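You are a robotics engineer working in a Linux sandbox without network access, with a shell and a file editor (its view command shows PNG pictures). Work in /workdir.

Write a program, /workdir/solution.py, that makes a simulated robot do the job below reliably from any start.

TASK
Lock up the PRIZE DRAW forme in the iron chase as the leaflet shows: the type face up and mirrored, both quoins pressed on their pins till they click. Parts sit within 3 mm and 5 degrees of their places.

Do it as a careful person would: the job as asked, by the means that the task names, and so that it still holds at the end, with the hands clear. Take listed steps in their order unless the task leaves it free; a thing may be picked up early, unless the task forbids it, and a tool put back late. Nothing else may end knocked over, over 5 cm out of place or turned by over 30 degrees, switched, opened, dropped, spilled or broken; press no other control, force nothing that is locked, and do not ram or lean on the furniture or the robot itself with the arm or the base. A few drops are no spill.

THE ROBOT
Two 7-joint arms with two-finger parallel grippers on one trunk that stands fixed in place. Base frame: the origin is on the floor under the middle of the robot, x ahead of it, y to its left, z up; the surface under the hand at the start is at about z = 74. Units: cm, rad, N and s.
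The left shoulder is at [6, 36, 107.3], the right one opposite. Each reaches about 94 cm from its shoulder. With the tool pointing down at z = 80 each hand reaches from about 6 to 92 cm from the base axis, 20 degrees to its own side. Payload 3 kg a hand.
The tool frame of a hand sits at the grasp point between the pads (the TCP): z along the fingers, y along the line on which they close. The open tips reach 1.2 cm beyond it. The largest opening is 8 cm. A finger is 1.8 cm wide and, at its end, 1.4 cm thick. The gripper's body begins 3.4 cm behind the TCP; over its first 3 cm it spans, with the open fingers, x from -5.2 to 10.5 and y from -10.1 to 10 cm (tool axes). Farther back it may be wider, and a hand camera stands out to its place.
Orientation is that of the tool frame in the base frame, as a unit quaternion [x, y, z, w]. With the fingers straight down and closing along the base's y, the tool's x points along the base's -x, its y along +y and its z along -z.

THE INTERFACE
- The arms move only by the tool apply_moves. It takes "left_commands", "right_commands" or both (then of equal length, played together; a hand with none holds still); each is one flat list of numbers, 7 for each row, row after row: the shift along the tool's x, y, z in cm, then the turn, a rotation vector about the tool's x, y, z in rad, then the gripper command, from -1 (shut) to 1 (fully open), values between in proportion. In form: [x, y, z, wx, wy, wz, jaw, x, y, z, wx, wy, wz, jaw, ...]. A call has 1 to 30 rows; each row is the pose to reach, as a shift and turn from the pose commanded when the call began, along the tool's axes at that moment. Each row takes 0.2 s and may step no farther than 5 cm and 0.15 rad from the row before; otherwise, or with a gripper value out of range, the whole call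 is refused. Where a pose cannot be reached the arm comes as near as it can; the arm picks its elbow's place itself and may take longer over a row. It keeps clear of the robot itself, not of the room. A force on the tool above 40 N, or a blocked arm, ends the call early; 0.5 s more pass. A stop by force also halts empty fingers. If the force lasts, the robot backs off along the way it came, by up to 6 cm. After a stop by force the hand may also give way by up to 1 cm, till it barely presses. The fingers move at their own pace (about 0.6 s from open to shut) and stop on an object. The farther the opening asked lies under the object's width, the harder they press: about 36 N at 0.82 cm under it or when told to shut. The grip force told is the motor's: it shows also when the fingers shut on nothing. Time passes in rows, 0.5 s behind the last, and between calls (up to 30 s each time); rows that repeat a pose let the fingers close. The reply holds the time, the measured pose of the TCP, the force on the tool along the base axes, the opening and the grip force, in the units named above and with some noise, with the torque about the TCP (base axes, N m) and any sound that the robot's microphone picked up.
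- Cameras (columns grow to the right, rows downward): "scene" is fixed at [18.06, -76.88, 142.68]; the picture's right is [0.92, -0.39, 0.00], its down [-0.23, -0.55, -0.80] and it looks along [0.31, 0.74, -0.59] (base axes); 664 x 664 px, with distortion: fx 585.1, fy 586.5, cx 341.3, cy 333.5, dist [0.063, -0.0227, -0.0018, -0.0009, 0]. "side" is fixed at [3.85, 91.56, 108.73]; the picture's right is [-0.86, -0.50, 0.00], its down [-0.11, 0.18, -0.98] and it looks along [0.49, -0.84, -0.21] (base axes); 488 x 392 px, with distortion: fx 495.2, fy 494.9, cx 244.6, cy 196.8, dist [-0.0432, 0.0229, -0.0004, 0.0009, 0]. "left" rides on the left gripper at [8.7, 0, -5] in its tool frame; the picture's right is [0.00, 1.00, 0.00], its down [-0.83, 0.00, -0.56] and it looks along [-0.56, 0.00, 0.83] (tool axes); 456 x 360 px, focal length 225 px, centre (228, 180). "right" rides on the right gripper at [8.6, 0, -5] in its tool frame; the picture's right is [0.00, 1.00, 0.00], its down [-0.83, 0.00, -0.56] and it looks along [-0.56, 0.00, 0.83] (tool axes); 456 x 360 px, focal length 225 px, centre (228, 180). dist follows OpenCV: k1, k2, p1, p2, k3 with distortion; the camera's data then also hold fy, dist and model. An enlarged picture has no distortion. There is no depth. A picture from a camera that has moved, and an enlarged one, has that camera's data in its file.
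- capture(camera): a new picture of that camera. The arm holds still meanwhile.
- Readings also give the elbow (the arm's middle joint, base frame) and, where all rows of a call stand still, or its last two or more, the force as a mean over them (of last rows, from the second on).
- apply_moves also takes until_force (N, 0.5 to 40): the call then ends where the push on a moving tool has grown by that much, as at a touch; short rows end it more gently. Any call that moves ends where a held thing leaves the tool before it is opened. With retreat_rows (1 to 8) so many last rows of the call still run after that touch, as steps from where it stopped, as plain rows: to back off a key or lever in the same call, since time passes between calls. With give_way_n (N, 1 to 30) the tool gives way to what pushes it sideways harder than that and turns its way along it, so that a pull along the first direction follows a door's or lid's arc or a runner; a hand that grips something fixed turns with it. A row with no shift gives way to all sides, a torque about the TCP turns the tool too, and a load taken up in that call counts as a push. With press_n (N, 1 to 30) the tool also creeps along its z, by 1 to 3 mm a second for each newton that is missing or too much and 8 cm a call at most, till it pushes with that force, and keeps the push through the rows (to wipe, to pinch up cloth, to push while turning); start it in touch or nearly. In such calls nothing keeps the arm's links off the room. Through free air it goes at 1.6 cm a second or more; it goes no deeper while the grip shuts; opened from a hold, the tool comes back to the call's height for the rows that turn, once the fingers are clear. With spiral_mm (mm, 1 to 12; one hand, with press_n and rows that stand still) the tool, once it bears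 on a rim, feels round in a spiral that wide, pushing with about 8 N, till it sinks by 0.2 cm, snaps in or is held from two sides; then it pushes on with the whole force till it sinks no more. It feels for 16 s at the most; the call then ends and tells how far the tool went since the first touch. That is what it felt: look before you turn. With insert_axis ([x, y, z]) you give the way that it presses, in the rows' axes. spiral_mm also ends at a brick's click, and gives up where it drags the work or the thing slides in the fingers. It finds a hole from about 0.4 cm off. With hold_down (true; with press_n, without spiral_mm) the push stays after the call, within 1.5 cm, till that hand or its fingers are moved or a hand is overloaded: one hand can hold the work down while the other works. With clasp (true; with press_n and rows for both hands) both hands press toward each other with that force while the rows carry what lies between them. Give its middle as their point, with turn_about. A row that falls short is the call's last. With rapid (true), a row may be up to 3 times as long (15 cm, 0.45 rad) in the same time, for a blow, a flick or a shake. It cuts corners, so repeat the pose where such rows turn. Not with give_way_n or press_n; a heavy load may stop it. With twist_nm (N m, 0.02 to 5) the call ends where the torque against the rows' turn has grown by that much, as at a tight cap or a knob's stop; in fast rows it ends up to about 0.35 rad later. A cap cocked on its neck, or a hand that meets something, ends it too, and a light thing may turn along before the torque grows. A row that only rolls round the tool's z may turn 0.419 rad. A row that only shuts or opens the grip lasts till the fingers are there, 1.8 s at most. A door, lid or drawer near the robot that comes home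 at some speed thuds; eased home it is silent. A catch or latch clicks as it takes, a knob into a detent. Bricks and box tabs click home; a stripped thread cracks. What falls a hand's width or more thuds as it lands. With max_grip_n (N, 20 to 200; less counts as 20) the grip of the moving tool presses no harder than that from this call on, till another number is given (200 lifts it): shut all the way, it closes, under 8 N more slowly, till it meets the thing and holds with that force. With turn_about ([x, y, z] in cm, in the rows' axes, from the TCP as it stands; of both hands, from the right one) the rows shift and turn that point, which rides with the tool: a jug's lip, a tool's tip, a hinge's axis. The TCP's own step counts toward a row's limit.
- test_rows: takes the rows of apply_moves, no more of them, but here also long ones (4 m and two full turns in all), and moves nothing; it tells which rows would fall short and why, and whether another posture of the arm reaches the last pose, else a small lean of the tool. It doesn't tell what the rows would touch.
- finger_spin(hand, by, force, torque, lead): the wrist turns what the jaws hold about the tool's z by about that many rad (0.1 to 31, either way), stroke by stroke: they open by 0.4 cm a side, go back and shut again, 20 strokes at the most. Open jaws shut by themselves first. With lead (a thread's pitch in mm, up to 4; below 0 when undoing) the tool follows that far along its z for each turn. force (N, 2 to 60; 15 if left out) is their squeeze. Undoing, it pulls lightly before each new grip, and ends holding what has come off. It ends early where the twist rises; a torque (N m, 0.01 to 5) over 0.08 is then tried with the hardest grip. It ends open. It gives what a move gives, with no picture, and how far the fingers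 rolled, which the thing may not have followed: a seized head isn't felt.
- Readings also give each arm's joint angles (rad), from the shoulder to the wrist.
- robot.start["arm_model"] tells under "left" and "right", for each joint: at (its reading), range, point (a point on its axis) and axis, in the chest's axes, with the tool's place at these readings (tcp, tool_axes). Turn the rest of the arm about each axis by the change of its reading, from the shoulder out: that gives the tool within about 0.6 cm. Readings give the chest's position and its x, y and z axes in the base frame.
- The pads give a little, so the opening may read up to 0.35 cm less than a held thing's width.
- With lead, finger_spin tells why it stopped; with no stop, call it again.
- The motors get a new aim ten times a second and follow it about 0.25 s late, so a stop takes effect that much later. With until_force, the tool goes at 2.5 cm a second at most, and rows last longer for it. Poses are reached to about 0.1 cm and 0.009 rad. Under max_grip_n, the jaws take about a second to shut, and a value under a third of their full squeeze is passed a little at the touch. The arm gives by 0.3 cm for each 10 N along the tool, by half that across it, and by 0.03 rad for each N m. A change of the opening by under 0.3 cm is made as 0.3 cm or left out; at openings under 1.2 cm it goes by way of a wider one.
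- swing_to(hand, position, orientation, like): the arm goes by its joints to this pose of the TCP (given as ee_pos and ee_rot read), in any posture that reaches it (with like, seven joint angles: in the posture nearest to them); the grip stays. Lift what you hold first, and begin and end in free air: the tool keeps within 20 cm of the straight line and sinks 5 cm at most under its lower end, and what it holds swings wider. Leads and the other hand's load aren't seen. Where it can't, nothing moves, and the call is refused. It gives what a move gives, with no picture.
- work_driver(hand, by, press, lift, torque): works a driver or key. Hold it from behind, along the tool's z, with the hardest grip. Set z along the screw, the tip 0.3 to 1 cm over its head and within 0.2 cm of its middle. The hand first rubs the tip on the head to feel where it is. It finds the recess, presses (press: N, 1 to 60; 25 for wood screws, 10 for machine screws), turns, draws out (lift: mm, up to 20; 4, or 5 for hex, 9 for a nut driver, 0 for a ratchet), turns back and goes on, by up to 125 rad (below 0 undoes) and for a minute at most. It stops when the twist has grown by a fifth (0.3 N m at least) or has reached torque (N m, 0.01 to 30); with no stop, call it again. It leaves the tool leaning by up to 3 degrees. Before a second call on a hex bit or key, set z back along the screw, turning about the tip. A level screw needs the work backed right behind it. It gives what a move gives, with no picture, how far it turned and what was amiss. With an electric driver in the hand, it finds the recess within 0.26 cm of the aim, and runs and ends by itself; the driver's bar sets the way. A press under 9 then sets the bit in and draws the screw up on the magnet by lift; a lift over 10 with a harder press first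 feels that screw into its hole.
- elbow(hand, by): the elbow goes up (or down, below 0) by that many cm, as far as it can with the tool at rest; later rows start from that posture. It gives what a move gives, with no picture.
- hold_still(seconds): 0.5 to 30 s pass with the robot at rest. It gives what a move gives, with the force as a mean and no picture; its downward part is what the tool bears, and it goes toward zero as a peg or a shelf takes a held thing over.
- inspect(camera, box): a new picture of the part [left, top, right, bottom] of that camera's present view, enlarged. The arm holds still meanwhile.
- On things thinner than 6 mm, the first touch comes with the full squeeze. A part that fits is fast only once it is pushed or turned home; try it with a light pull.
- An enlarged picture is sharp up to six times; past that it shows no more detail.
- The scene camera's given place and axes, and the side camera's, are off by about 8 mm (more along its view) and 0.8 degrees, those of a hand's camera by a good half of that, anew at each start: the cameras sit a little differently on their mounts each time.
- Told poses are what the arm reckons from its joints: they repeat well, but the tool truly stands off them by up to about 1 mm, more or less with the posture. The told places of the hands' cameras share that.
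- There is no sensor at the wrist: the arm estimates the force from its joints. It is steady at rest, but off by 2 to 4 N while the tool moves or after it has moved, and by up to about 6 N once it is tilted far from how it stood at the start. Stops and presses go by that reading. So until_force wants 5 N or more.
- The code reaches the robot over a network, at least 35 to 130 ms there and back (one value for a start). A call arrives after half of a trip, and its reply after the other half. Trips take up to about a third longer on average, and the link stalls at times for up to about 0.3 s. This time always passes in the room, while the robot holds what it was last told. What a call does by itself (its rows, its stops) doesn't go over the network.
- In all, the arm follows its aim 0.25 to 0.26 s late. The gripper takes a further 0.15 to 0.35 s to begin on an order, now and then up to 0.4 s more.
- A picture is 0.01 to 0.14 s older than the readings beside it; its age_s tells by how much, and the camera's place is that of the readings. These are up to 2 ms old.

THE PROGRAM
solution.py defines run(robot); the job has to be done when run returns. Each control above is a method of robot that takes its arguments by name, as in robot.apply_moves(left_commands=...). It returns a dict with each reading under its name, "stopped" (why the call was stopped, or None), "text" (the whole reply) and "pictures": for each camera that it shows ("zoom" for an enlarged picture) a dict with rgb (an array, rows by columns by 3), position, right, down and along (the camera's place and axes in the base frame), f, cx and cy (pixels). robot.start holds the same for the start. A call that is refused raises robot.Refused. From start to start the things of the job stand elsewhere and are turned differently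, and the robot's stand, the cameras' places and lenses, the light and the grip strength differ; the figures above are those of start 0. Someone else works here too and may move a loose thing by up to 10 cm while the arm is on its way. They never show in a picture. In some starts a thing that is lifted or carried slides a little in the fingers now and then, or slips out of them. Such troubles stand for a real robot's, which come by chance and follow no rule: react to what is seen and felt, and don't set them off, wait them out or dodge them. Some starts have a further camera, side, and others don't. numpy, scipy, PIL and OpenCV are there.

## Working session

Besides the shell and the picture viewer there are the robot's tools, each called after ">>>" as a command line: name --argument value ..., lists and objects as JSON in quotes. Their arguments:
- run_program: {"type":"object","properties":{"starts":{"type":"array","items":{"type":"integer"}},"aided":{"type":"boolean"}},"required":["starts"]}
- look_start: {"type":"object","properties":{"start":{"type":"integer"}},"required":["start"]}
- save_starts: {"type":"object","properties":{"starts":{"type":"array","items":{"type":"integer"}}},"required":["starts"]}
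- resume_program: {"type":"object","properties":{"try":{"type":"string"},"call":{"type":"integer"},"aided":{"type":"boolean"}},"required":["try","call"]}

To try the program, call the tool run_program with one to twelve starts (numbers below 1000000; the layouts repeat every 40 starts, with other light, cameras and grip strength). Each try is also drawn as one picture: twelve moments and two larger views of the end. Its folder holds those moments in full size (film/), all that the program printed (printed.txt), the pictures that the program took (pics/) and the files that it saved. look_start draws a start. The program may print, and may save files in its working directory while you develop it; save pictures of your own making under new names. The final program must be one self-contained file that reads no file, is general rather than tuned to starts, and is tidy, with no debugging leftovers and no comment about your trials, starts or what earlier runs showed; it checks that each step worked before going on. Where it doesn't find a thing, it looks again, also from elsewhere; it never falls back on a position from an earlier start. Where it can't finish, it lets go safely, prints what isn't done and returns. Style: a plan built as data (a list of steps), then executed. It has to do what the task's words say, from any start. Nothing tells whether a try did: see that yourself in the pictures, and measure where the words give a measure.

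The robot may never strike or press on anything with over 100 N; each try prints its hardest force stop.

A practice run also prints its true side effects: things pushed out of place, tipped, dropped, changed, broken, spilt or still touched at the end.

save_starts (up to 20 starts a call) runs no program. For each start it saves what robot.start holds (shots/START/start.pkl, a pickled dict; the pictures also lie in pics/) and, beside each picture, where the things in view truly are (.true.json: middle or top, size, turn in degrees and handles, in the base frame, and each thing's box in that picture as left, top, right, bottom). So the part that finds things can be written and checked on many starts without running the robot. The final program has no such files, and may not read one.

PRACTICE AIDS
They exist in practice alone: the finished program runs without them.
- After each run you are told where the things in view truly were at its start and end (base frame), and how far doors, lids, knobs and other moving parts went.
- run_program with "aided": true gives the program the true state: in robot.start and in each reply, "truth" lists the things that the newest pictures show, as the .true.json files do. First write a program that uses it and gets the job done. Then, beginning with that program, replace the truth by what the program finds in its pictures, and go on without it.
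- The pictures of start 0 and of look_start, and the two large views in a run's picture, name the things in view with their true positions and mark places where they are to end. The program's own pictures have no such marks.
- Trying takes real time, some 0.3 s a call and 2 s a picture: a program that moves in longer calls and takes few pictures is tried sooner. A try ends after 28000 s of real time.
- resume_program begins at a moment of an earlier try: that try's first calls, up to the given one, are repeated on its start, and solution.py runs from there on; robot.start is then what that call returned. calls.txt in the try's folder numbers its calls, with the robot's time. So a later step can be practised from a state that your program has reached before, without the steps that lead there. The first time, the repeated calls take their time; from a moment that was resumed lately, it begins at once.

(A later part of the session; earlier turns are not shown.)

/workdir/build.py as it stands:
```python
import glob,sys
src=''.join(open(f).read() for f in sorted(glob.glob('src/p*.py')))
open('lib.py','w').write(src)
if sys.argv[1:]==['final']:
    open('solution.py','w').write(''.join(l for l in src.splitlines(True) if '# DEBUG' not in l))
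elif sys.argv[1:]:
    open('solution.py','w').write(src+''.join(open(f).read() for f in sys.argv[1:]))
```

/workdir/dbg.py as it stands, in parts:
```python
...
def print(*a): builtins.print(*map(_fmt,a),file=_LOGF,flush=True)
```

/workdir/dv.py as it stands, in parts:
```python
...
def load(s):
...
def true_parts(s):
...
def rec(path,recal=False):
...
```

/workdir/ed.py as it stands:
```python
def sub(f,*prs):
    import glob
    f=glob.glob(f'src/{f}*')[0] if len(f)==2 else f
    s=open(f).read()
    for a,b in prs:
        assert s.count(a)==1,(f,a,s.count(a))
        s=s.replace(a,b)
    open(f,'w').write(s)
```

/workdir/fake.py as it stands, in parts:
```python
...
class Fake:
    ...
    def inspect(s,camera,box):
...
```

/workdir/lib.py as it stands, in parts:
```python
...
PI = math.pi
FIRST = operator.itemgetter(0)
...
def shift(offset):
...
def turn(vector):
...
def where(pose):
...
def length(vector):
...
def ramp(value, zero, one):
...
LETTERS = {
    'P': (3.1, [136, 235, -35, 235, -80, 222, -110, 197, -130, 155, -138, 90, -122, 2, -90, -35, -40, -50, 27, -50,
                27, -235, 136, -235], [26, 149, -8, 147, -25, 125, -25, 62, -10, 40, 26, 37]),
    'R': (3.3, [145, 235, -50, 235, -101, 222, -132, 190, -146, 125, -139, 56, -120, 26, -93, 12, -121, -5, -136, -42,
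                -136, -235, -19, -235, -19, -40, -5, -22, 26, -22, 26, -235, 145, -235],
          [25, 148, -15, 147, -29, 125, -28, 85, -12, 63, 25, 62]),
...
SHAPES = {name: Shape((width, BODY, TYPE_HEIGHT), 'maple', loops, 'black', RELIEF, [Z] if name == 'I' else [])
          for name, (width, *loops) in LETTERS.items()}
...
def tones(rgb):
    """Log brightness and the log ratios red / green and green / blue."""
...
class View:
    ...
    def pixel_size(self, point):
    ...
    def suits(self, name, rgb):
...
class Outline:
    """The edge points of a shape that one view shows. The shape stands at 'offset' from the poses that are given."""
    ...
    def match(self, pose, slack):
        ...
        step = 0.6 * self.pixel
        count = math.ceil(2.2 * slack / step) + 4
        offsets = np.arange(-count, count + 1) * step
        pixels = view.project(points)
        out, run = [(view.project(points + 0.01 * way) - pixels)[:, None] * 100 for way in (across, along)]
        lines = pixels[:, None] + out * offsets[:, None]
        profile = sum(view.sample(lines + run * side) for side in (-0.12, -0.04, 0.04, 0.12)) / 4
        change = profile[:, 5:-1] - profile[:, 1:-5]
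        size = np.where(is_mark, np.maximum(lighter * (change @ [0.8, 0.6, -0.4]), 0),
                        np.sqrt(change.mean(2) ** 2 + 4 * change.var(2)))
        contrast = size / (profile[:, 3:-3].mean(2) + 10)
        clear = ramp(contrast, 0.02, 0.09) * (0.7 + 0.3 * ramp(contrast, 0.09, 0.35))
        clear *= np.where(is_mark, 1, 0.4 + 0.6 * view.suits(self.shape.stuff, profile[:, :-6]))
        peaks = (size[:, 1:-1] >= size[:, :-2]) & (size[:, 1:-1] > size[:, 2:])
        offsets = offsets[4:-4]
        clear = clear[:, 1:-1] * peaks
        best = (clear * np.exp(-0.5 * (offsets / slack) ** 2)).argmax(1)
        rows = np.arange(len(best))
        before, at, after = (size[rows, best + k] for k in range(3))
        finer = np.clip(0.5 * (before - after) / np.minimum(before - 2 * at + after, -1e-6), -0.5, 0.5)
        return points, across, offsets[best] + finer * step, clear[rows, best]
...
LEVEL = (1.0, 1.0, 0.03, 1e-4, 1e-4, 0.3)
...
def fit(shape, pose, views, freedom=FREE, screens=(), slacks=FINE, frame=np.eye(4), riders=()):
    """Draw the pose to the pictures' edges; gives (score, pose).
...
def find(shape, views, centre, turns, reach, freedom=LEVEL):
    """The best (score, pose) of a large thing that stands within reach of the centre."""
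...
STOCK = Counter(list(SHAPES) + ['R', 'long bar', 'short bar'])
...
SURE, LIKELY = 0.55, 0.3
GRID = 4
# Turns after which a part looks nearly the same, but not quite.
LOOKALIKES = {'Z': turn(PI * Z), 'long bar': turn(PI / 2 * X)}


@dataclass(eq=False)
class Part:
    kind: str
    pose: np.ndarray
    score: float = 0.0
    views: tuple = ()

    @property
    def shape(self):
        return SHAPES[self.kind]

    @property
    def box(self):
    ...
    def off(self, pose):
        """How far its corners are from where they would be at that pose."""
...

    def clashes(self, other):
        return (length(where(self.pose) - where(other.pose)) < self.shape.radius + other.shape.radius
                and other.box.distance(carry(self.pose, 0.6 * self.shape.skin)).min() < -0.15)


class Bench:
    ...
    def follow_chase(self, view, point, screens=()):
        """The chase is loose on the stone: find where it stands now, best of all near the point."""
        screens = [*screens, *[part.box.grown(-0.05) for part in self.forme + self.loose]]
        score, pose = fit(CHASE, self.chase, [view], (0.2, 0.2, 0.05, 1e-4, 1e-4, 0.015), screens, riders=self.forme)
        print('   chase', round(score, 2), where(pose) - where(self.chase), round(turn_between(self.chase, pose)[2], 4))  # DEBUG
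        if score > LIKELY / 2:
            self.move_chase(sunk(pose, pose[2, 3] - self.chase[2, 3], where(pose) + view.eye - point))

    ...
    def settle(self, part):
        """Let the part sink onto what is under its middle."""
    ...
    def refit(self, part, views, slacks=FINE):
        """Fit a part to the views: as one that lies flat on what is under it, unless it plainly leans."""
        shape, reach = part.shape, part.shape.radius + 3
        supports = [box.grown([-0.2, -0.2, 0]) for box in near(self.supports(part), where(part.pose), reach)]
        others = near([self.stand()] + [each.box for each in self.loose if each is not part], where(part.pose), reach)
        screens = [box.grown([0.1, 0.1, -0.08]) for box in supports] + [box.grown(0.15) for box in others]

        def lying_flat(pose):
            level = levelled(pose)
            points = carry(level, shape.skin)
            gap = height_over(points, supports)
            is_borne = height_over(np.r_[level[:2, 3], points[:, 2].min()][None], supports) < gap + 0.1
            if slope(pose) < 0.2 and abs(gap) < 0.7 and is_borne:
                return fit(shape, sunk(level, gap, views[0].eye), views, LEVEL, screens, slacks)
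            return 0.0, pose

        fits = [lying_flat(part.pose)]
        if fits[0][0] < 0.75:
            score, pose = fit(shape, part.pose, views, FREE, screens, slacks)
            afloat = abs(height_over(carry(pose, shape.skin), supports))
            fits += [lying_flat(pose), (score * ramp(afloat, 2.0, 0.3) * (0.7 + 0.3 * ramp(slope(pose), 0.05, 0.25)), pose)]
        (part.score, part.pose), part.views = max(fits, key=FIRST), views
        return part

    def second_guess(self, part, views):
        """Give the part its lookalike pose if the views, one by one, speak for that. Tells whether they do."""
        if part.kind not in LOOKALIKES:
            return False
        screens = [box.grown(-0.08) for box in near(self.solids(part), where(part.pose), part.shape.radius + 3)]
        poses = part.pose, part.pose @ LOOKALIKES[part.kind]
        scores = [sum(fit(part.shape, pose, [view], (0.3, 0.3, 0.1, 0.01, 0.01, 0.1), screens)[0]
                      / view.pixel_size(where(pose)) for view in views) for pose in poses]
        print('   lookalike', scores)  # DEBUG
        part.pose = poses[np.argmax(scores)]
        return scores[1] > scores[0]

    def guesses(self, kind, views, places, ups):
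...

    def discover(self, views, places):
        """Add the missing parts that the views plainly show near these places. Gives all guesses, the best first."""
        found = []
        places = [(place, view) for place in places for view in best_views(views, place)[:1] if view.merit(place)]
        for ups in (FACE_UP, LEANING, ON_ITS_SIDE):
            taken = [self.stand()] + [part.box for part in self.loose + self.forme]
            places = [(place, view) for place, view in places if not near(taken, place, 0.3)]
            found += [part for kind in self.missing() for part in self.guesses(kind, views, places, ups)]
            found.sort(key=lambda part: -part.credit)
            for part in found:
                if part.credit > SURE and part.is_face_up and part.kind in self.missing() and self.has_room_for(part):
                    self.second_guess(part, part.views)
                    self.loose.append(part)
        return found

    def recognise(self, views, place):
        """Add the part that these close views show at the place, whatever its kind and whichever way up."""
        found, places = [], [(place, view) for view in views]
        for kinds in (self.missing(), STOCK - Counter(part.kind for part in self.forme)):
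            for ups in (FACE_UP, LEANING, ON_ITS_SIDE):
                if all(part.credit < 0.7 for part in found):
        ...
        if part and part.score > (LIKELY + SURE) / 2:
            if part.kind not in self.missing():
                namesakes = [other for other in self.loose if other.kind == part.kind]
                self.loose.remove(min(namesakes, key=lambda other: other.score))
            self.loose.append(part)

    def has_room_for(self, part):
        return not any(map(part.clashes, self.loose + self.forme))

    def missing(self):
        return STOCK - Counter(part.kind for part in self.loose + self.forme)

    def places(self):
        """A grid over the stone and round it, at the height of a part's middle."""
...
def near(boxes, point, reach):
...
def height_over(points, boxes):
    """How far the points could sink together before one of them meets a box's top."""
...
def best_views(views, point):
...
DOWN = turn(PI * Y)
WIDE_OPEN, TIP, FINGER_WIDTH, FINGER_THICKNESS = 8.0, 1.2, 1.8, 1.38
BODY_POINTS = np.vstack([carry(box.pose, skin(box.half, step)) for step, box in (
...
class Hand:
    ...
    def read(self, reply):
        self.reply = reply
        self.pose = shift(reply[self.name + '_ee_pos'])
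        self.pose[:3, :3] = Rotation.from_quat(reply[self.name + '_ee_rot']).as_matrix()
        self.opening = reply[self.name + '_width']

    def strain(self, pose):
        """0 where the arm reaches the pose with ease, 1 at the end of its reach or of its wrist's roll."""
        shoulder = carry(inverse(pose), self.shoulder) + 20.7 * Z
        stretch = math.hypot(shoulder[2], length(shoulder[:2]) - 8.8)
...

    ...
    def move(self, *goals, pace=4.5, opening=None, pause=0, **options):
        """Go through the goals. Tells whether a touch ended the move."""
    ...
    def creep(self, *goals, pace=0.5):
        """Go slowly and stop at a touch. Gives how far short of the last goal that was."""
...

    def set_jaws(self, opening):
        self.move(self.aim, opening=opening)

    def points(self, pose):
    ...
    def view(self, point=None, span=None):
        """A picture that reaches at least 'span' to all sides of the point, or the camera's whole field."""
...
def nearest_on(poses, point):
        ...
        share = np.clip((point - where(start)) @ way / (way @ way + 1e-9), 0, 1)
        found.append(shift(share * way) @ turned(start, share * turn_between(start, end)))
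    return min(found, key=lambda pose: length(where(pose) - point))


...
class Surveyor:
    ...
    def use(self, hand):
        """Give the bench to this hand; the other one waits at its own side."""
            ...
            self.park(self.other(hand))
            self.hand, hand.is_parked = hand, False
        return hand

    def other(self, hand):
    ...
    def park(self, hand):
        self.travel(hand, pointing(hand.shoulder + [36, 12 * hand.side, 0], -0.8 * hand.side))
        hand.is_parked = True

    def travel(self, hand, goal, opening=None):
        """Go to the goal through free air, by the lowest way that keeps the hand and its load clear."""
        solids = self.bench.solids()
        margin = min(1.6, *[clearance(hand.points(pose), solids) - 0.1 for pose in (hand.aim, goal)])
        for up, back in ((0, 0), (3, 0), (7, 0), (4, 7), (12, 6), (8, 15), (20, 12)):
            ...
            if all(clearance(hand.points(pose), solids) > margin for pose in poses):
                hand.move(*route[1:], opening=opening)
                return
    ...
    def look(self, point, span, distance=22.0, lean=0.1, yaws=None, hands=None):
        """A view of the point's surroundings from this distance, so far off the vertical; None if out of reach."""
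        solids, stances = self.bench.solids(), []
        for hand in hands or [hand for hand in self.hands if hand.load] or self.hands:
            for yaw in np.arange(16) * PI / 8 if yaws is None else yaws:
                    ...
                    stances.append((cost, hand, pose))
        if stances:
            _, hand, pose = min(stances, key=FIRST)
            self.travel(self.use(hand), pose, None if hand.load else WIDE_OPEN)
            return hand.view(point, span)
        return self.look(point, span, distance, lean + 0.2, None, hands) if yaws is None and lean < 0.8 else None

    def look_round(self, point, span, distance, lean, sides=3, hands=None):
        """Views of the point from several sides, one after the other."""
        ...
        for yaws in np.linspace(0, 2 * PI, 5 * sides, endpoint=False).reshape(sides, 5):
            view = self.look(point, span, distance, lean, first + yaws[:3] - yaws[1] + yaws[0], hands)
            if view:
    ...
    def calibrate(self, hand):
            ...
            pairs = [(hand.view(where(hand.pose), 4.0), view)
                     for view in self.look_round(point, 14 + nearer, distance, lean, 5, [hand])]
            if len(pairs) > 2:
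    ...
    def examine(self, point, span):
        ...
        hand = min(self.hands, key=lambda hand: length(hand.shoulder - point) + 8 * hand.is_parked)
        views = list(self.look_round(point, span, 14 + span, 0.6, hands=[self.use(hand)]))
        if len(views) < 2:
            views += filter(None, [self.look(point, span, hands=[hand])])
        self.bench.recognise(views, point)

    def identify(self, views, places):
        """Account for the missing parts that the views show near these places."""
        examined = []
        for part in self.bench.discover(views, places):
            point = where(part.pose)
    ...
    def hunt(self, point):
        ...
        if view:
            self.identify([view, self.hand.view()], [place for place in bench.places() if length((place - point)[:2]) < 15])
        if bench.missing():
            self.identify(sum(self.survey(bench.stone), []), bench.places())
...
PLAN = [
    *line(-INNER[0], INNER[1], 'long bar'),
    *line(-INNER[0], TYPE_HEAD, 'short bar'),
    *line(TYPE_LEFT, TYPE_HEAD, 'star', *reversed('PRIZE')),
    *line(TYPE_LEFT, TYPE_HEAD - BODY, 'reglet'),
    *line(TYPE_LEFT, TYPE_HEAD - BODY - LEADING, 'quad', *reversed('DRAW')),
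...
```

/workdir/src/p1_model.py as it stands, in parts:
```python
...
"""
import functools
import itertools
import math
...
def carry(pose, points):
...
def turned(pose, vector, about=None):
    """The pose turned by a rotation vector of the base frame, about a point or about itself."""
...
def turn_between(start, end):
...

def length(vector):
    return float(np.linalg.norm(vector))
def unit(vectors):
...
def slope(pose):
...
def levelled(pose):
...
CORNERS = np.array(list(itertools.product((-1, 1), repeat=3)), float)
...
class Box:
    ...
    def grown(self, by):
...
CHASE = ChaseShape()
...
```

View /workdir/o.png

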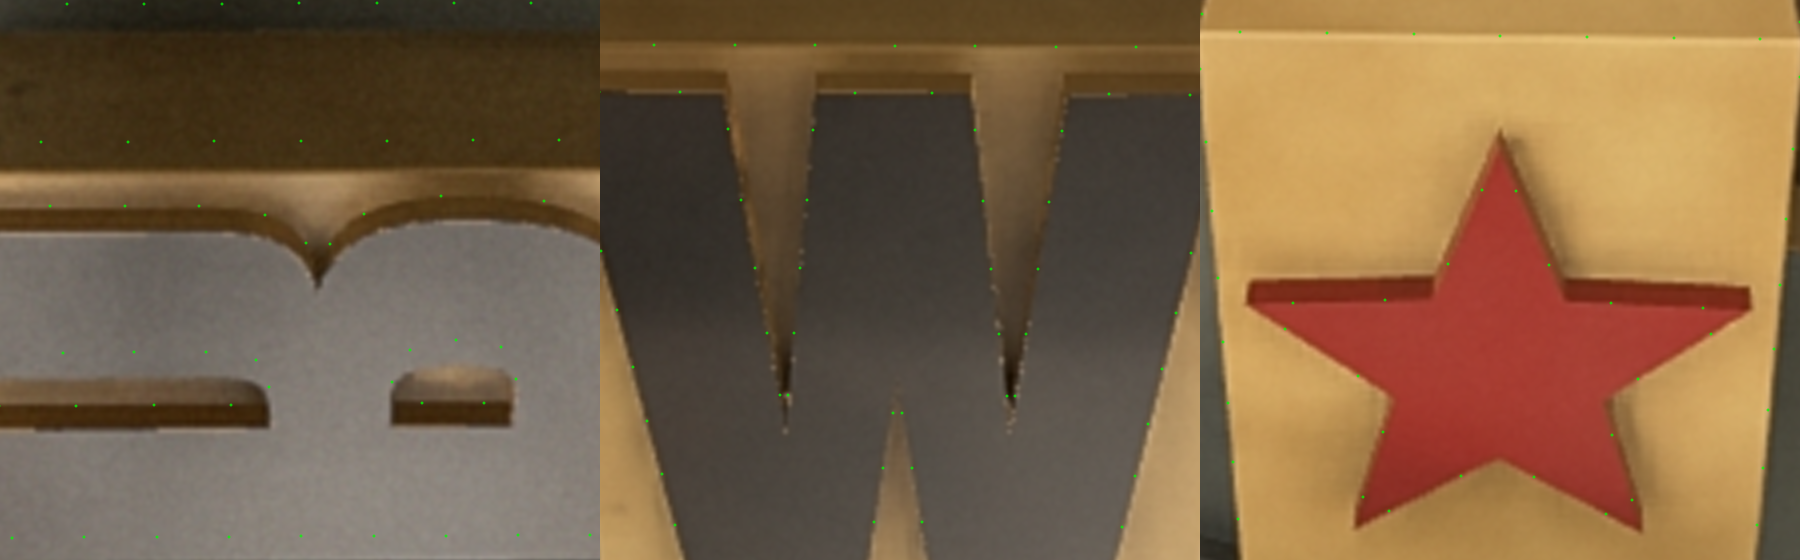

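```bash
cd /workdir && ls runs | tr '\n' ' ' && cat t_det2.py && cat > t_mark.py <<'E'
from dv import *
import lib,inspect,textwrap
src=textwrap.dedent(inspect.getsource(Outline.match))
def variant(*prs):
    s=src
    for a,b in prs:
        assert a in s,a;s=s.replace(a,b)
    d={};exec(s,vars(lib),d);return d['match']
A="np.maximum(lighter * (change @ [0.8, 0.6, -0.4]), 0)"
Cc="np.where(is_mark, 1, 0.4"
VS={'cur':variant(),
 'max':variant((A,"np.maximum(np.maximum(lighter * (change @ [0.8, 0.6, -0.4]), change @ [0.4, 1.0, -1.6]), 0)")),
 'max+ink':variant((A,"np.maximum(np.maximum(lighter * (change @ [0.8, 0.6, -0.4]), change @ [0.4, 1.0, -1.6]), 0)"),(Cc,"np.where(is_mark, 0.4+0.6*view.suits(self.shape.ink, profile[:, :-6]), 0.4")),
 'chroma':variant((A,"np.maximum(change @ [0.5, 1.2, -1.6], 0)")),
 'uns+ink':variant((A,"np.sqrt(change.mean(2) ** 2 + 4 * change.var(2))"),(Cc,"np.where(is_mark, 0.4+0.6*view.suits(self.shape.ink, profile[:, :-6]), 0.4")),
 'uns*sign':variant((A,"np.sqrt(change.mean(2) ** 2 + 4 * change.var(2))"),(Cc,"np.where(is_mark, 0.3+0.7*ramp((tones(profile[:,6:])-tones(profile[:,:-6]))[...,2],-0.03,0.08), 0.4")),
}
cases=[]
for p in sorted(glob.glob('runs/01[23]*/R.pkl')):
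    run=p.split('/')[1];V,B,R=rec(run);s=int(run[9:])
    for k,T,t in true_parts(s):
        if t or not SHAPES[k].relief: continue
        p=Part(k,T);B.forme=[];B.settle(p);T=p.pose
        tags=[str(i) for i,st in enumerate(PLAN) if st.kind==k]
        far=best_views([v for v in V if v.tag=='stock' and v.eye[2]>103],where(T))[:3]
        cases.append(('far',k,T,far))
        for tag in tags:
            for v in [v for v in V if v.tag==tag][:1]:
                if length(where(v.tool)-where(T))<9: cases.append(('hover',k,T,[v]))
            for v in [v for v in V if v.tag==tag][1:2]:
                if 4.8<v.d['opening']<5.1 :
                    cases.append(('hand',k,max((fit(SHAPES[k],v.tool@shift(1.41*Z)@turn(a*Z)@DOWN,[v],(0.3, 0.03, 0.05, 0.003, 0.02, 0.003),frame=v.tool) for a in(0,PI)),key=FIRST)[1],[v]))
rng=np.random.default_rng(0);N=[shift([*rng.normal(0,.08,2),0]) for c in cases]
for name,m in VS.items():
    Outline.match=m;out=defaultdict(list)
    for (ty,k,T,vs),n in zip(cases,N):
        sc,P=fit(SHAPES[k],n@T,vs,LEVEL)
        riv=[fit(SHAPES[o],T@turn(a*Z),vs,LEVEL)[0] for o in LETTERS if abs(SHAPES[o].half[0]-SHAPES[k].half[0])<.16 for a in(0,PI) if o!=k or (a and k not in'IZ')]
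        out[ty].append((sc,max(riv,default=0),length(where(P)-where(T))))
    for ty,a in out.items():
        a=np.array(a);print(name,ty,len(a),'score',np.percentile(a[:,0],[0,10,50]).round(2),'rival',np.percentile(a[:,1],[90,100]).round(2),'margin',(a[:,0]-a[:,1]).min().round(2),'err',np.percentile(a[:,2],[50,90,100]).round(2))
E
python build.py && time python t_mark.py
```

```text
002_start0 003_start0 004_start0 005_start0 006_start0 007_start0 008_start0 009_start1 009_start10 009_start11 009_start12 009_start13 009_start14 009_start15 009_start16 009_start3 009_start5 009_start7 009_start9 010_start10 010_start12 010_start14 010_start16 010_start3 011_start16 012_start13 012_start18 012_start2 012_start4 012_start6 013_start13 013_start2 013_start4 013_start6 from dv import *
from t_det import report
import io,contextlib
def one(path):
    if path in('010_start12','010_start16'): return ''
    with contextlib.redirect_stdout(io.StringIO()): V,B,R=rec(path,path<'012')
    s=int(path.split('start')[1])
    if 'snap' in R and '0' in R['snap']: B=bench_of(R['snap']['0'])
    B.loose=[];B.stone[2,3]=B.chase[2,3]-.4
    V=[v for v in V if v.tag=='stock'];k=max(i for i in range(1,24) if length(V[i].eye-V[i-1].eye)<.3 and V[i].focal>1.3*V[0].focal)
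    t=time.time();found=B.discover(V[k+1:k+16],B.places())
    sus=[]
    for p in found:
        if B.missing() and B.has_room_for(p) and p.score>.1 and all(length(where(p.pose)-where(q.pose))>2.5 for q in sus): sus.append(p)
    return report(s%40,B,found)+f' {time.time()-t:.0f}s {dict(B.missing())} '+' '.join(f'{p.kind}{p.score:.2f}@{p.pose[0,3]:.0f},{p.pose[1,3]:.0f}' for p in sus[:6])
if __name__=='__main__':
    from multiprocessing import Pool
    cv2.setNumThreads(1)
    for r in Pool(2).imap(one,[f.split('/')[1] for a in sys.argv[1:] for f in sorted(glob.glob(f'runs/{a}*/R.pkl'))]): print(r,flush=True)
cur far 80 score [0.45 0.56 0.67] rival [0.51 0.58] margin 0.01 err [0.07 0.15 0.22]
cur hover 20 score [0.15 0.62 0.86] rival [0.62 0.65] margin 0.07 err [0.04 0.11 0.25]
cur hand 15 score [0.2  0.49 0.57] rival [0.49 0.52] margin -0.01 err [0.01 0.02 0.05]
max far 80 score [0.46 0.56 0.68] rival [0.51 0.59] margin 0.02 err [0.07 0.14 0.22]
max hover 20 score [0.15 0.83 0.9 ] rival [0.62 0.68] margin 0.08 err [0.04 0.12 0.26]
max hand 15 score [0.21 0.66 0.73] rival [0.61 0.61] margin -0.02 err [0.01 0.02 0.05]
max+ink far 80 score [0.45 0.55 0.65] rival [0.48 0.59] margin 0.01 err [0.07 0.14 0.22]
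max+ink hover 20 score [0.14 0.66 0.85] rival [0.55 0.67] margin 0.09 err [0.04 0.12 0.26]
max+ink hand 15 score [0.2  0.6  0.65] rival [0.58 0.59] margin -0.02 err [0.01 0.03 0.05]
chroma far 80 score [0.45 0.56 0.66] rival [0.5  0.58] margin 0.01 err [0.07 0.15 0.21]
chroma hover 20 score [0.14 0.73 0.88] rival [0.58 0.66] margin 0.08 err [0.04 0.12 0.26]
chroma hand 15 score [0.15 0.5  0.55] rival [0.47 0.53] margin -0.04 err [0.01 0.03 0.05]
uns+ink far 80 score [0.47 0.56 0.65] rival [0.48 0.59] margin 0.03 err [0.07 0.16 0.24]
uns+ink hover 20 score [0.21 0.65 0.9 ] rival [0.56 0.65] margin 0.15 err [0.04 0.12 0.26]
uns+ink hand 15 score [0.32 0.62 0.76] rival [0.66 0.67] margin -0.01 err [0.01 0.02 0.04]
uns*sign far 80 score [0.48 0.56 0.66] rival [0.5  0.59] margin 0.02 err [0.07 0.16 0.23]
uns*sign hover 20 score [0.21 0.87 0.89] rival [0.6  0.65] margin 0.13 err [0.04 0.12 0.26]
uns*sign hand 15 score [0.26 0.63 0.72] rival [0.56 0.56] margin -0.03 err [0.01 0.02 0.04]
real	0m38.734s
user	0m37.954s
sys	0m0.713s
```

```bash
cd /workdir && cp -r src src_v3 && python - <<'E'
from ed import sub
sub('p1',("import functools\n","import contextlib\nimport functools\n"),
("def length(vector):",'''def between(start, end, share):
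    return shift(share * (where(end) - where(start))) @ turned(start, share * turn_between(start, end))


def length(vector):'''))
sub('p2',('''        size = np.where(is_mark, np.maximum(lighter * (change @ [0.8, 0.6, -0.4]), 0),
                        np.sqrt(change.mean(2) ** 2 + 4 * change.var(2)))
''','''        size, inner, outer = np.sqrt(change.mean(2) ** 2 + 4 * change.var(2)), profile[:, :-6], profile[:, 6:]
        if self.shape.relief:  # ink may glare, so it is told from the wood by its hue alone
            likeness = ramp(tones(outer)[..., 2] - tones(inner)[..., 2], -0.03, 0.08)
        else:
            likeness, size = 1, np.where(is_mark, np.maximum(lighter * (change @ [0.8, 0.6, -0.4]), 0), size)
'''),
("clear *= np.where(is_mark, 1, 0.4 + 0.6 * view.suits(self.shape.stuff, profile[:, :-6]))","clear *= np.where(is_mark, 0.3 + 0.7 * likeness, 0.4 + 0.6 * view.suits(self.shape.stuff, inner))"))
sub('p3',('''# Turns after which a part looks nearly the same, but not quite.
LOOKALIKES = {'Z': turn(PI * Z), 'long bar': turn(PI / 2 * X)}
''',''),
('''class Part:
    kind: str''','''class Part:
    """A thing of the job. Its score is 0 from the time it is handled until it has been seen again."""
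    kind: str'''),
('''    def clashes(self, other):''','''    def lookalikes(self, kinds):
        """What else it could be: a letter of like width, either way round, or the same part rolled over."""
        half = self.shape.half
        if self.kind in LETTERS:
            guesses = [Part(kind, self.pose @ turn(angle * Z)) for kind in kinds for angle in (0, PI)
                       if kind in LETTERS and abs(SHAPES[kind].half[0] - half[0]) < 0.25]
        else:
            guesses = [Part(self.kind, self.pose @ turn(quarter * PI / 2 * (half == half.max()))) for quarter in range(4)]
        return [guess for guess in guesses if guess.kind != self.kind or self.off(guess.pose) > 0.01]

    def clashes(self, other):'''),
('''        print('   chase', round(score, 2),''','''        if score < LIKELY:
            turns = [turned(self.chase, angle * Z) for angle in np.arange(-0.42, 0.43, 0.035)]
            elsewhere = find(CHASE, [view], where(self.chase), turns, 11)
            score, pose = elsewhere if elsewhere[0] > score + 0.2 else (score, pose)
        print('   chase', round(score, 2),'''),
('''        def lying_flat(pose):
            level = levelled(pose)
            points = carry(level, shape.skin)
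            gap = height_over(points, supports)
            is_borne = height_over(np.r_[level[:2, 3], points[:, 2].min()][None], supports) < gap + 0.1
            if slope(pose) < 0.2 and abs(gap) < 0.7 and is_borne:
''','''        def gap_under(points, boxes):
            """A box that the points reach deep into is beside them, not under them."""
            return min([gap for box in boxes if (gap := height_over(points, [box])) > -0.7], default=np.inf)

        def lying_flat(pose):
            level = levelled(pose)
            points = carry(level, shape.skin)
            gap = gap_under(points, supports)
            middle = np.r_[level[:2, 3], points[:, 2].min()] + CORNERS * [0.45, 0.45, 0]
            if slope(pose) < 0.2 and gap < 0.7 and gap_under(middle, supports) < gap + 0.1:
'''),
('''            afloat = abs(height_over(carry(pose, shape.skin), supports))
            fits += [lying_flat(pose), (score * ramp(afloat, 2.0, 0.3) * (0.7 + 0.3 * ramp(slope(pose), 0.05, 0.25)), pose)]
''','''            rests = ramp(abs(gap_under(carry(pose, shape.skin), supports + others)), 2.0, 0.3)
            fits += [lying_flat(pose), (score * rests * (0.7 + 0.3 * ramp(slope(pose), 0.05, 0.25)), pose)]
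'''),
('''        """Give the part its lookalike pose if the views, one by one, speak for that. Tells whether they do."""
        if part.kind not in LOOKALIKES:
            return False
        screens = [box.grown(-0.08) for box in near(self.solids(part), where(part.pose), part.shape.radius + 3)]
        poses = part.pose, part.pose @ LOOKALIKES[part.kind]
        scores = [sum(fit(part.shape, pose, [view], (0.3, 0.3, 0.1, 0.01, 0.01, 0.1), screens)[0]
                      / view.pixel_size(where(pose)) for view in views) for pose in poses]
        print('   lookalike', scores)  # DEBUG
        part.pose = poses[np.argmax(scores)]
        return scores[1] > scores[0]
''','''        """Take the part for a lookalike if the views, one by one, speak for that. Tells whether they do."""
        screens = [box.grown(-0.08) for box in near(self.solids(part), where(part.pose), part.shape.radius + 3)]
        guesses = [Part(part.kind, part.pose)] + (part.lookalikes(self.unset()) if part.is_face_up else [])
        for guess in guesses:
            guess.score = sum(fit(guess.shape, guess.pose, [view], (0.3, 0.3, 0.1, 0.01, 0.01, 0.1), screens)[0]
                              / view.pixel_size(where(part.pose)) for view in views)
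        best = max(guesses, key=lambda guess: guess.credit)
        print('   rival', max([guess.credit for guess in guesses[1:]], default=0) / guesses[0].credit)  # DEBUG
        part.kind, part.pose = best.kind, best.pose
        return best is not guesses[0]

    def admit(self, part):
        """Note the part as loose. If that makes one too many of its kind, the least certain other one was a mistake."""
        self.loose = [other for other in self.loose if other is not part]
        if part.kind not in self.missing():
            namesakes = [other for other in self.loose if other.kind == part.kind]
            self.loose.remove(min(namesakes, key=lambda other: other.score))
        self.loose.append(part)

    def is_there(self, part, views):
        """Do the views show the part about where it is thought to be? Where they are clear, its pose is brought up."""
        pose, score, earlier = part.pose, part.score, part.views
        seen = self.refit(part, views).score
        if seen < SURE or slope(part.pose) > 0.01:
            part.pose, part.score = pose, score
        part.views = earlier
        return seen > LIKELY / 2
'''),
('''    def discover(self, views, places):''','''    def discover(self, views, places, enough=SURE):'''),
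('''                if part.credit > SURE and part.is_face_up and part.kind in self.missing() and self.has_room_for(part):
                    self.second_guess(part, part.views)
                    self.loose.append(part)
''','''                if part.credit > enough and part.is_face_up and part.kind in self.missing() and self.has_room_for(part):
                    self.loose.append(part)
'''),
("(self.missing(), STOCK - Counter(part.kind for part in self.forme))","(self.missing(), self.unset())"),
('''            if part.kind not in self.missing():
                namesakes = [other for other in self.loose if other.kind == part.kind]
                self.loose.remove(min(namesakes, key=lambda other: other.score))
            self.loose.append(part)

    def has''','''            self.admit(part)

    def has'''),
('''    def missing(self):
        return STOCK - Counter(part.kind for part in self.loose + self.forme)
''','''    def unset(self):
        return STOCK - Counter(part.kind for part in self.forme)

    def missing(self):
        return self.unset() - Counter(part.kind for part in self.loose)
'''))
sub('p4',("WIDE_OPEN, TIP, FINGER_WIDTH, FINGER_THICKNESS = 8.0, 1.2, 1.8, 1.38","WIDE_OPEN, FINGER_WIDTH, FINGER_THICKNESS = 8.0, 1.8, 1.38\nTIP, WRIST = 1.2, -20.7  # along the tool's z"),
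("self.shoulder) + 20.7 * Z","self.shoulder) - WRIST * Z"),
("        self.opening = reply[self.name + '_width']\n","        self.opening, self.joints = reply[self.name + '_width'], reply[self.name + '_joint angles']\n"),
('''    def set_jaws(self, opening):
        self.move(self.aim, opening=opening)
''','''    def descend(self, *goals, pace=0.5):
        """Creep from rest in free air. Touches leave the commanded pose in some doubt; here the readings amend it."""
        self.aim = between(self.aim, self.pose, 0.5)
        return self.creep(*goals, pace=pace)

    def set_jaws(self, opening):
        self.move(self.aim, opening=opening)

    def raise_elbow(self):
        """The elbow wanders sideways as the hand goes about; left so, it would wind the shoulder up to a stop."""
        arm = unit(carry(self.pose, WRIST * Z) - self.shoulder)
        hinge = unit(np.cross(arm, self.reply[self.name + '_elbow'] - self.shoulder))
        if hinge @ unit(np.cross(arm, Z)) < math.cos(0.4):
            with contextlib.suppress(self.robot.Refused):
                self.read(self.robot.elbow(hand=self.name, by=20))

    @property
    def is_wound_up(self):
        return abs(self.joints[2]) > 1.5

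    def unwind(self):
        """Swing back to the posture of the start. This needs free air all round."""
        self.read(self.robot.swing_to(hand=self.name, position=where(self.aim).tolist(),
                                      orientation=Rotation.from_matrix(self.aim[:3, :3]).as_quat().tolist(),
                                      like=list(self.robot.start[self.name + '_joint angles'])))
'''),
("found.append(shift(share * way) @ turned(start, share * turn_between(start, end)))","found.append(between(start, end, share))"))
sub('p5',('''-0.8 * hand.side))
        hand.is_parked = True''','''-0.8 * hand.side))
        if hand.is_wound_up:
            print('   unwind', hand.name, hand.joints)  # DEBUG
            hand.unwind()'''),
('''            self.hand, hand.is_parked = hand, False''','''            self.hand, hand.is_parked, self.other(hand).is_parked = hand, False, True'''),
('''        solids = self.bench.solids()
        margin''','''        other = self.other(hand)
        solids = self.bench.solids() + ([Box(other.pose @ other.grip, other.load.shape.half)] if other.load else [])
        margin'''),
('''                hand.move(*route[1:], opening=opening)''','''                hand.raise_elbow()
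                hand.move(*route[1:], opening=opening)'''),
("for hand in hands or [hand for hand in self.hands if hand.load] or self.hands:","for hand in hands or self.hands:"),
('''        if stances:
            _, hand, pose = min(stances, key=FIRST)
            self.travel(self.use(hand), pose, None if hand.load else WIDE_OPEN)
            return hand.view(point, span)
''','''        for _, hand, pose in sorted(stances, key=FIRST)[:3]:
            with contextlib.suppress(Setback):
                self.travel(self.use(hand), pose, WIDE_OPEN)
                return hand.view(point, span)
'''),
("lean, sides=3, hands=None):","lean, sides, hand):"),
("first + yaws[:3] - yaws[1] + yaws[0], hands)","first + yaws[:3] - yaws[1] + yaws[0], [hand])"),
("distance, lean, 5, [hand])]","distance, lean, 5, hand)]"),
('''        views = list(self.look_round(point, span, 14 + span, 0.6, hands=[self.use(hand)]))
        if len(views) < 2:
            views += filter(None, [self.look(point, span, hands=[hand])])
''','''        views = list(self.look_round(point, span, 14 + span, 0.7, 4, self.use(hand)))
        if len(views) < 3:
            views += filter(None, [self.look(point, span, hands=[hand])])
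'''),
("def identify(self, views, places):","def identify(self, views, places, enough=SURE):"),
('"""Account for the missing parts that the views show near these places."""','"""Account for the missing parts near these places. What does not score enough is examined from close by."""'),
("self.bench.discover(views, places):","self.bench.discover(views, places, enough):"),
('''            self.identify([view, self.hand.view()], [place for place in bench.places() if length((place - point)[:2]) < 15])
''','''            views = [view, self.hand.view()]
            for part in [part for part in bench.loose if length((where(part.pose) - point)[:2]) < 15]:
                if not bench.is_there(part, views):
                    bench.loose.remove(part)
            self.identify(views, [place for place in bench.places() if length((place - point)[:2]) < 15], enough=1)
'''))
E
python - <<'E'
import sys;sys.path.insert(0,'/workdir')
from dv import *
print([(k,where(T),t) for k,T,t in true_parts(13) if k=='quad'])
E
cat t_plan.py fake.py
```

```text
[('quad', array([56.4, 25.1, 76. ]), 0)]
"dry planning on true layouts"
from dv import *
from fake import Fake
for s in map(int,sys.argv[1:]):
    B0=pickle.load(open(f'v/B{s}.pkl','rb'));S=Compositor(Fake(s));B=S.bench
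    B.chase,B.stone,B.leaflet,B.loose=B0.chase,B0.stone,B0.leaflet,B0.loose;B.stone[2,3]=B.chase[2,3]-.4
    P=S.planner
    for st in PLAN:
        t=time.time();ws=[w for w in(P.delivery(p,st) for p in B.loose if p.kind==st.kind) if w]
        if ws:
            c,g=min(ws,key=FIRST);L=P.landing(g.hand,g.part,g.grip,st)[1];p=g.part;e=inverse(B.chase)@L[-1]
            o=f'{g.hand.name[0]} c{c:.1f} w{width_in(g.grip,p.shape):.1f} op{g.opening:.1f} tcp{(where(e)-where(e@g.grip)).round(1)} lean{lean_of(g.tool):.2f}/{lean_of(e):.2f} end{(where(e@g.grip)-st.place).round(2)}'
            p.pose=levelled(L[-1]@g.grip);B.settle(p)
            for way in(Y,-X):
                if S.lag(p,st,way)>.1 or st in PLAN[-4:-2]:
                    r=P.push(p,st,way);o+=' push '+(f'{r[0].name[0]}{r[1]}{where(inverse(B.chase)@r[2]).round(1)}' if r else 'NONE');p.pose=shift(S.lag(p,st,way)*B.chase[:3,:3]@way)@p.pose
        else: o='NO DIRECT';p=([p for p in B.loose if p.kind==st.kind]+[Part(st.kind,None)])[0]
        print(s,st.kind,o,f'{time.time()-t:.1f}s')
        if p in B.loose: B.loose.remove(p)
        p.pose=B.chase@shift(st.place);B.forme.append(p)
"a stand-in robot that only replays poses, to catch plain errors"
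from dv import *
class Fake:
    class Refused(Exception): pass
    def __init__(s,n):
        s.start=pickle.load(open(f'shots/{n}/start.pkl','rb'));s.T={h:tool_of(s.start,h) for h in('left','right')};s.w={'left':8,'right':8};s.t=0
    def apply_moves(s,**k):
        for h in s.T:
            if h+'_commands' in k:
                r=np.array(k[h+'_commands']).reshape(-1,7);assert len(r)<=30
                P=[np.eye(4)]+[shift(x[:3])@turn(x[3:6]) for x in r]
                for a,b in zip(P,P[1:]): assert length(where(a)-where(b))<5 and length(turn_between(a,b))<.15,(a,b)
                s.T[h]=s.T[h]@P[-1];s.w[h]=4*(r[-1,6]+1);s.t+=.2*len(r)+.6
        r=dict(stopped=None,text='',time=s.t)
        for h in s.T: r.update({h+'_ee_pos':where(s.T[h]),h+'_ee_rot':Rotation.from_matrix(s.T[h][:3,:3]).as_quat(),h+'_width':s.w[h]})
        return r
    def inspect(s,camera,box):
        p=s.start['pictures'][camera];C=s.T[camera]@inverse(tool_of(s.start,camera))@cam_of(p)
        return dict(pictures=dict(zoom=dict(p,position=where(C),right=C[:3,0],down=C[:3,1],along=C[:3,2])))
if __name__=='__main__':
  for c in ((50,4),(70,14),(70,4),(50,14)):
    r=Fake(15);S=Surveyor(r);S.use(S.hands[1]);S.look(np.array([57,6,75.6]),40,40,.2)
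    C=S.bench.chase=shift([*c,75.6])@turn(-PI/2*Z)
    for h in S.hands[::-1]:
        S.use(h);print(h.name,[round(heading(-v.tool[:3,0]),1) for v in S.look_round(where(C),15,24,.3,5,[h])],r.t)
    a,b=S.survey(C);print([(v.eye[:2].round().tolist(),round(heading(-v.tool[:3,0]),1)) for v in a],r.t)
```

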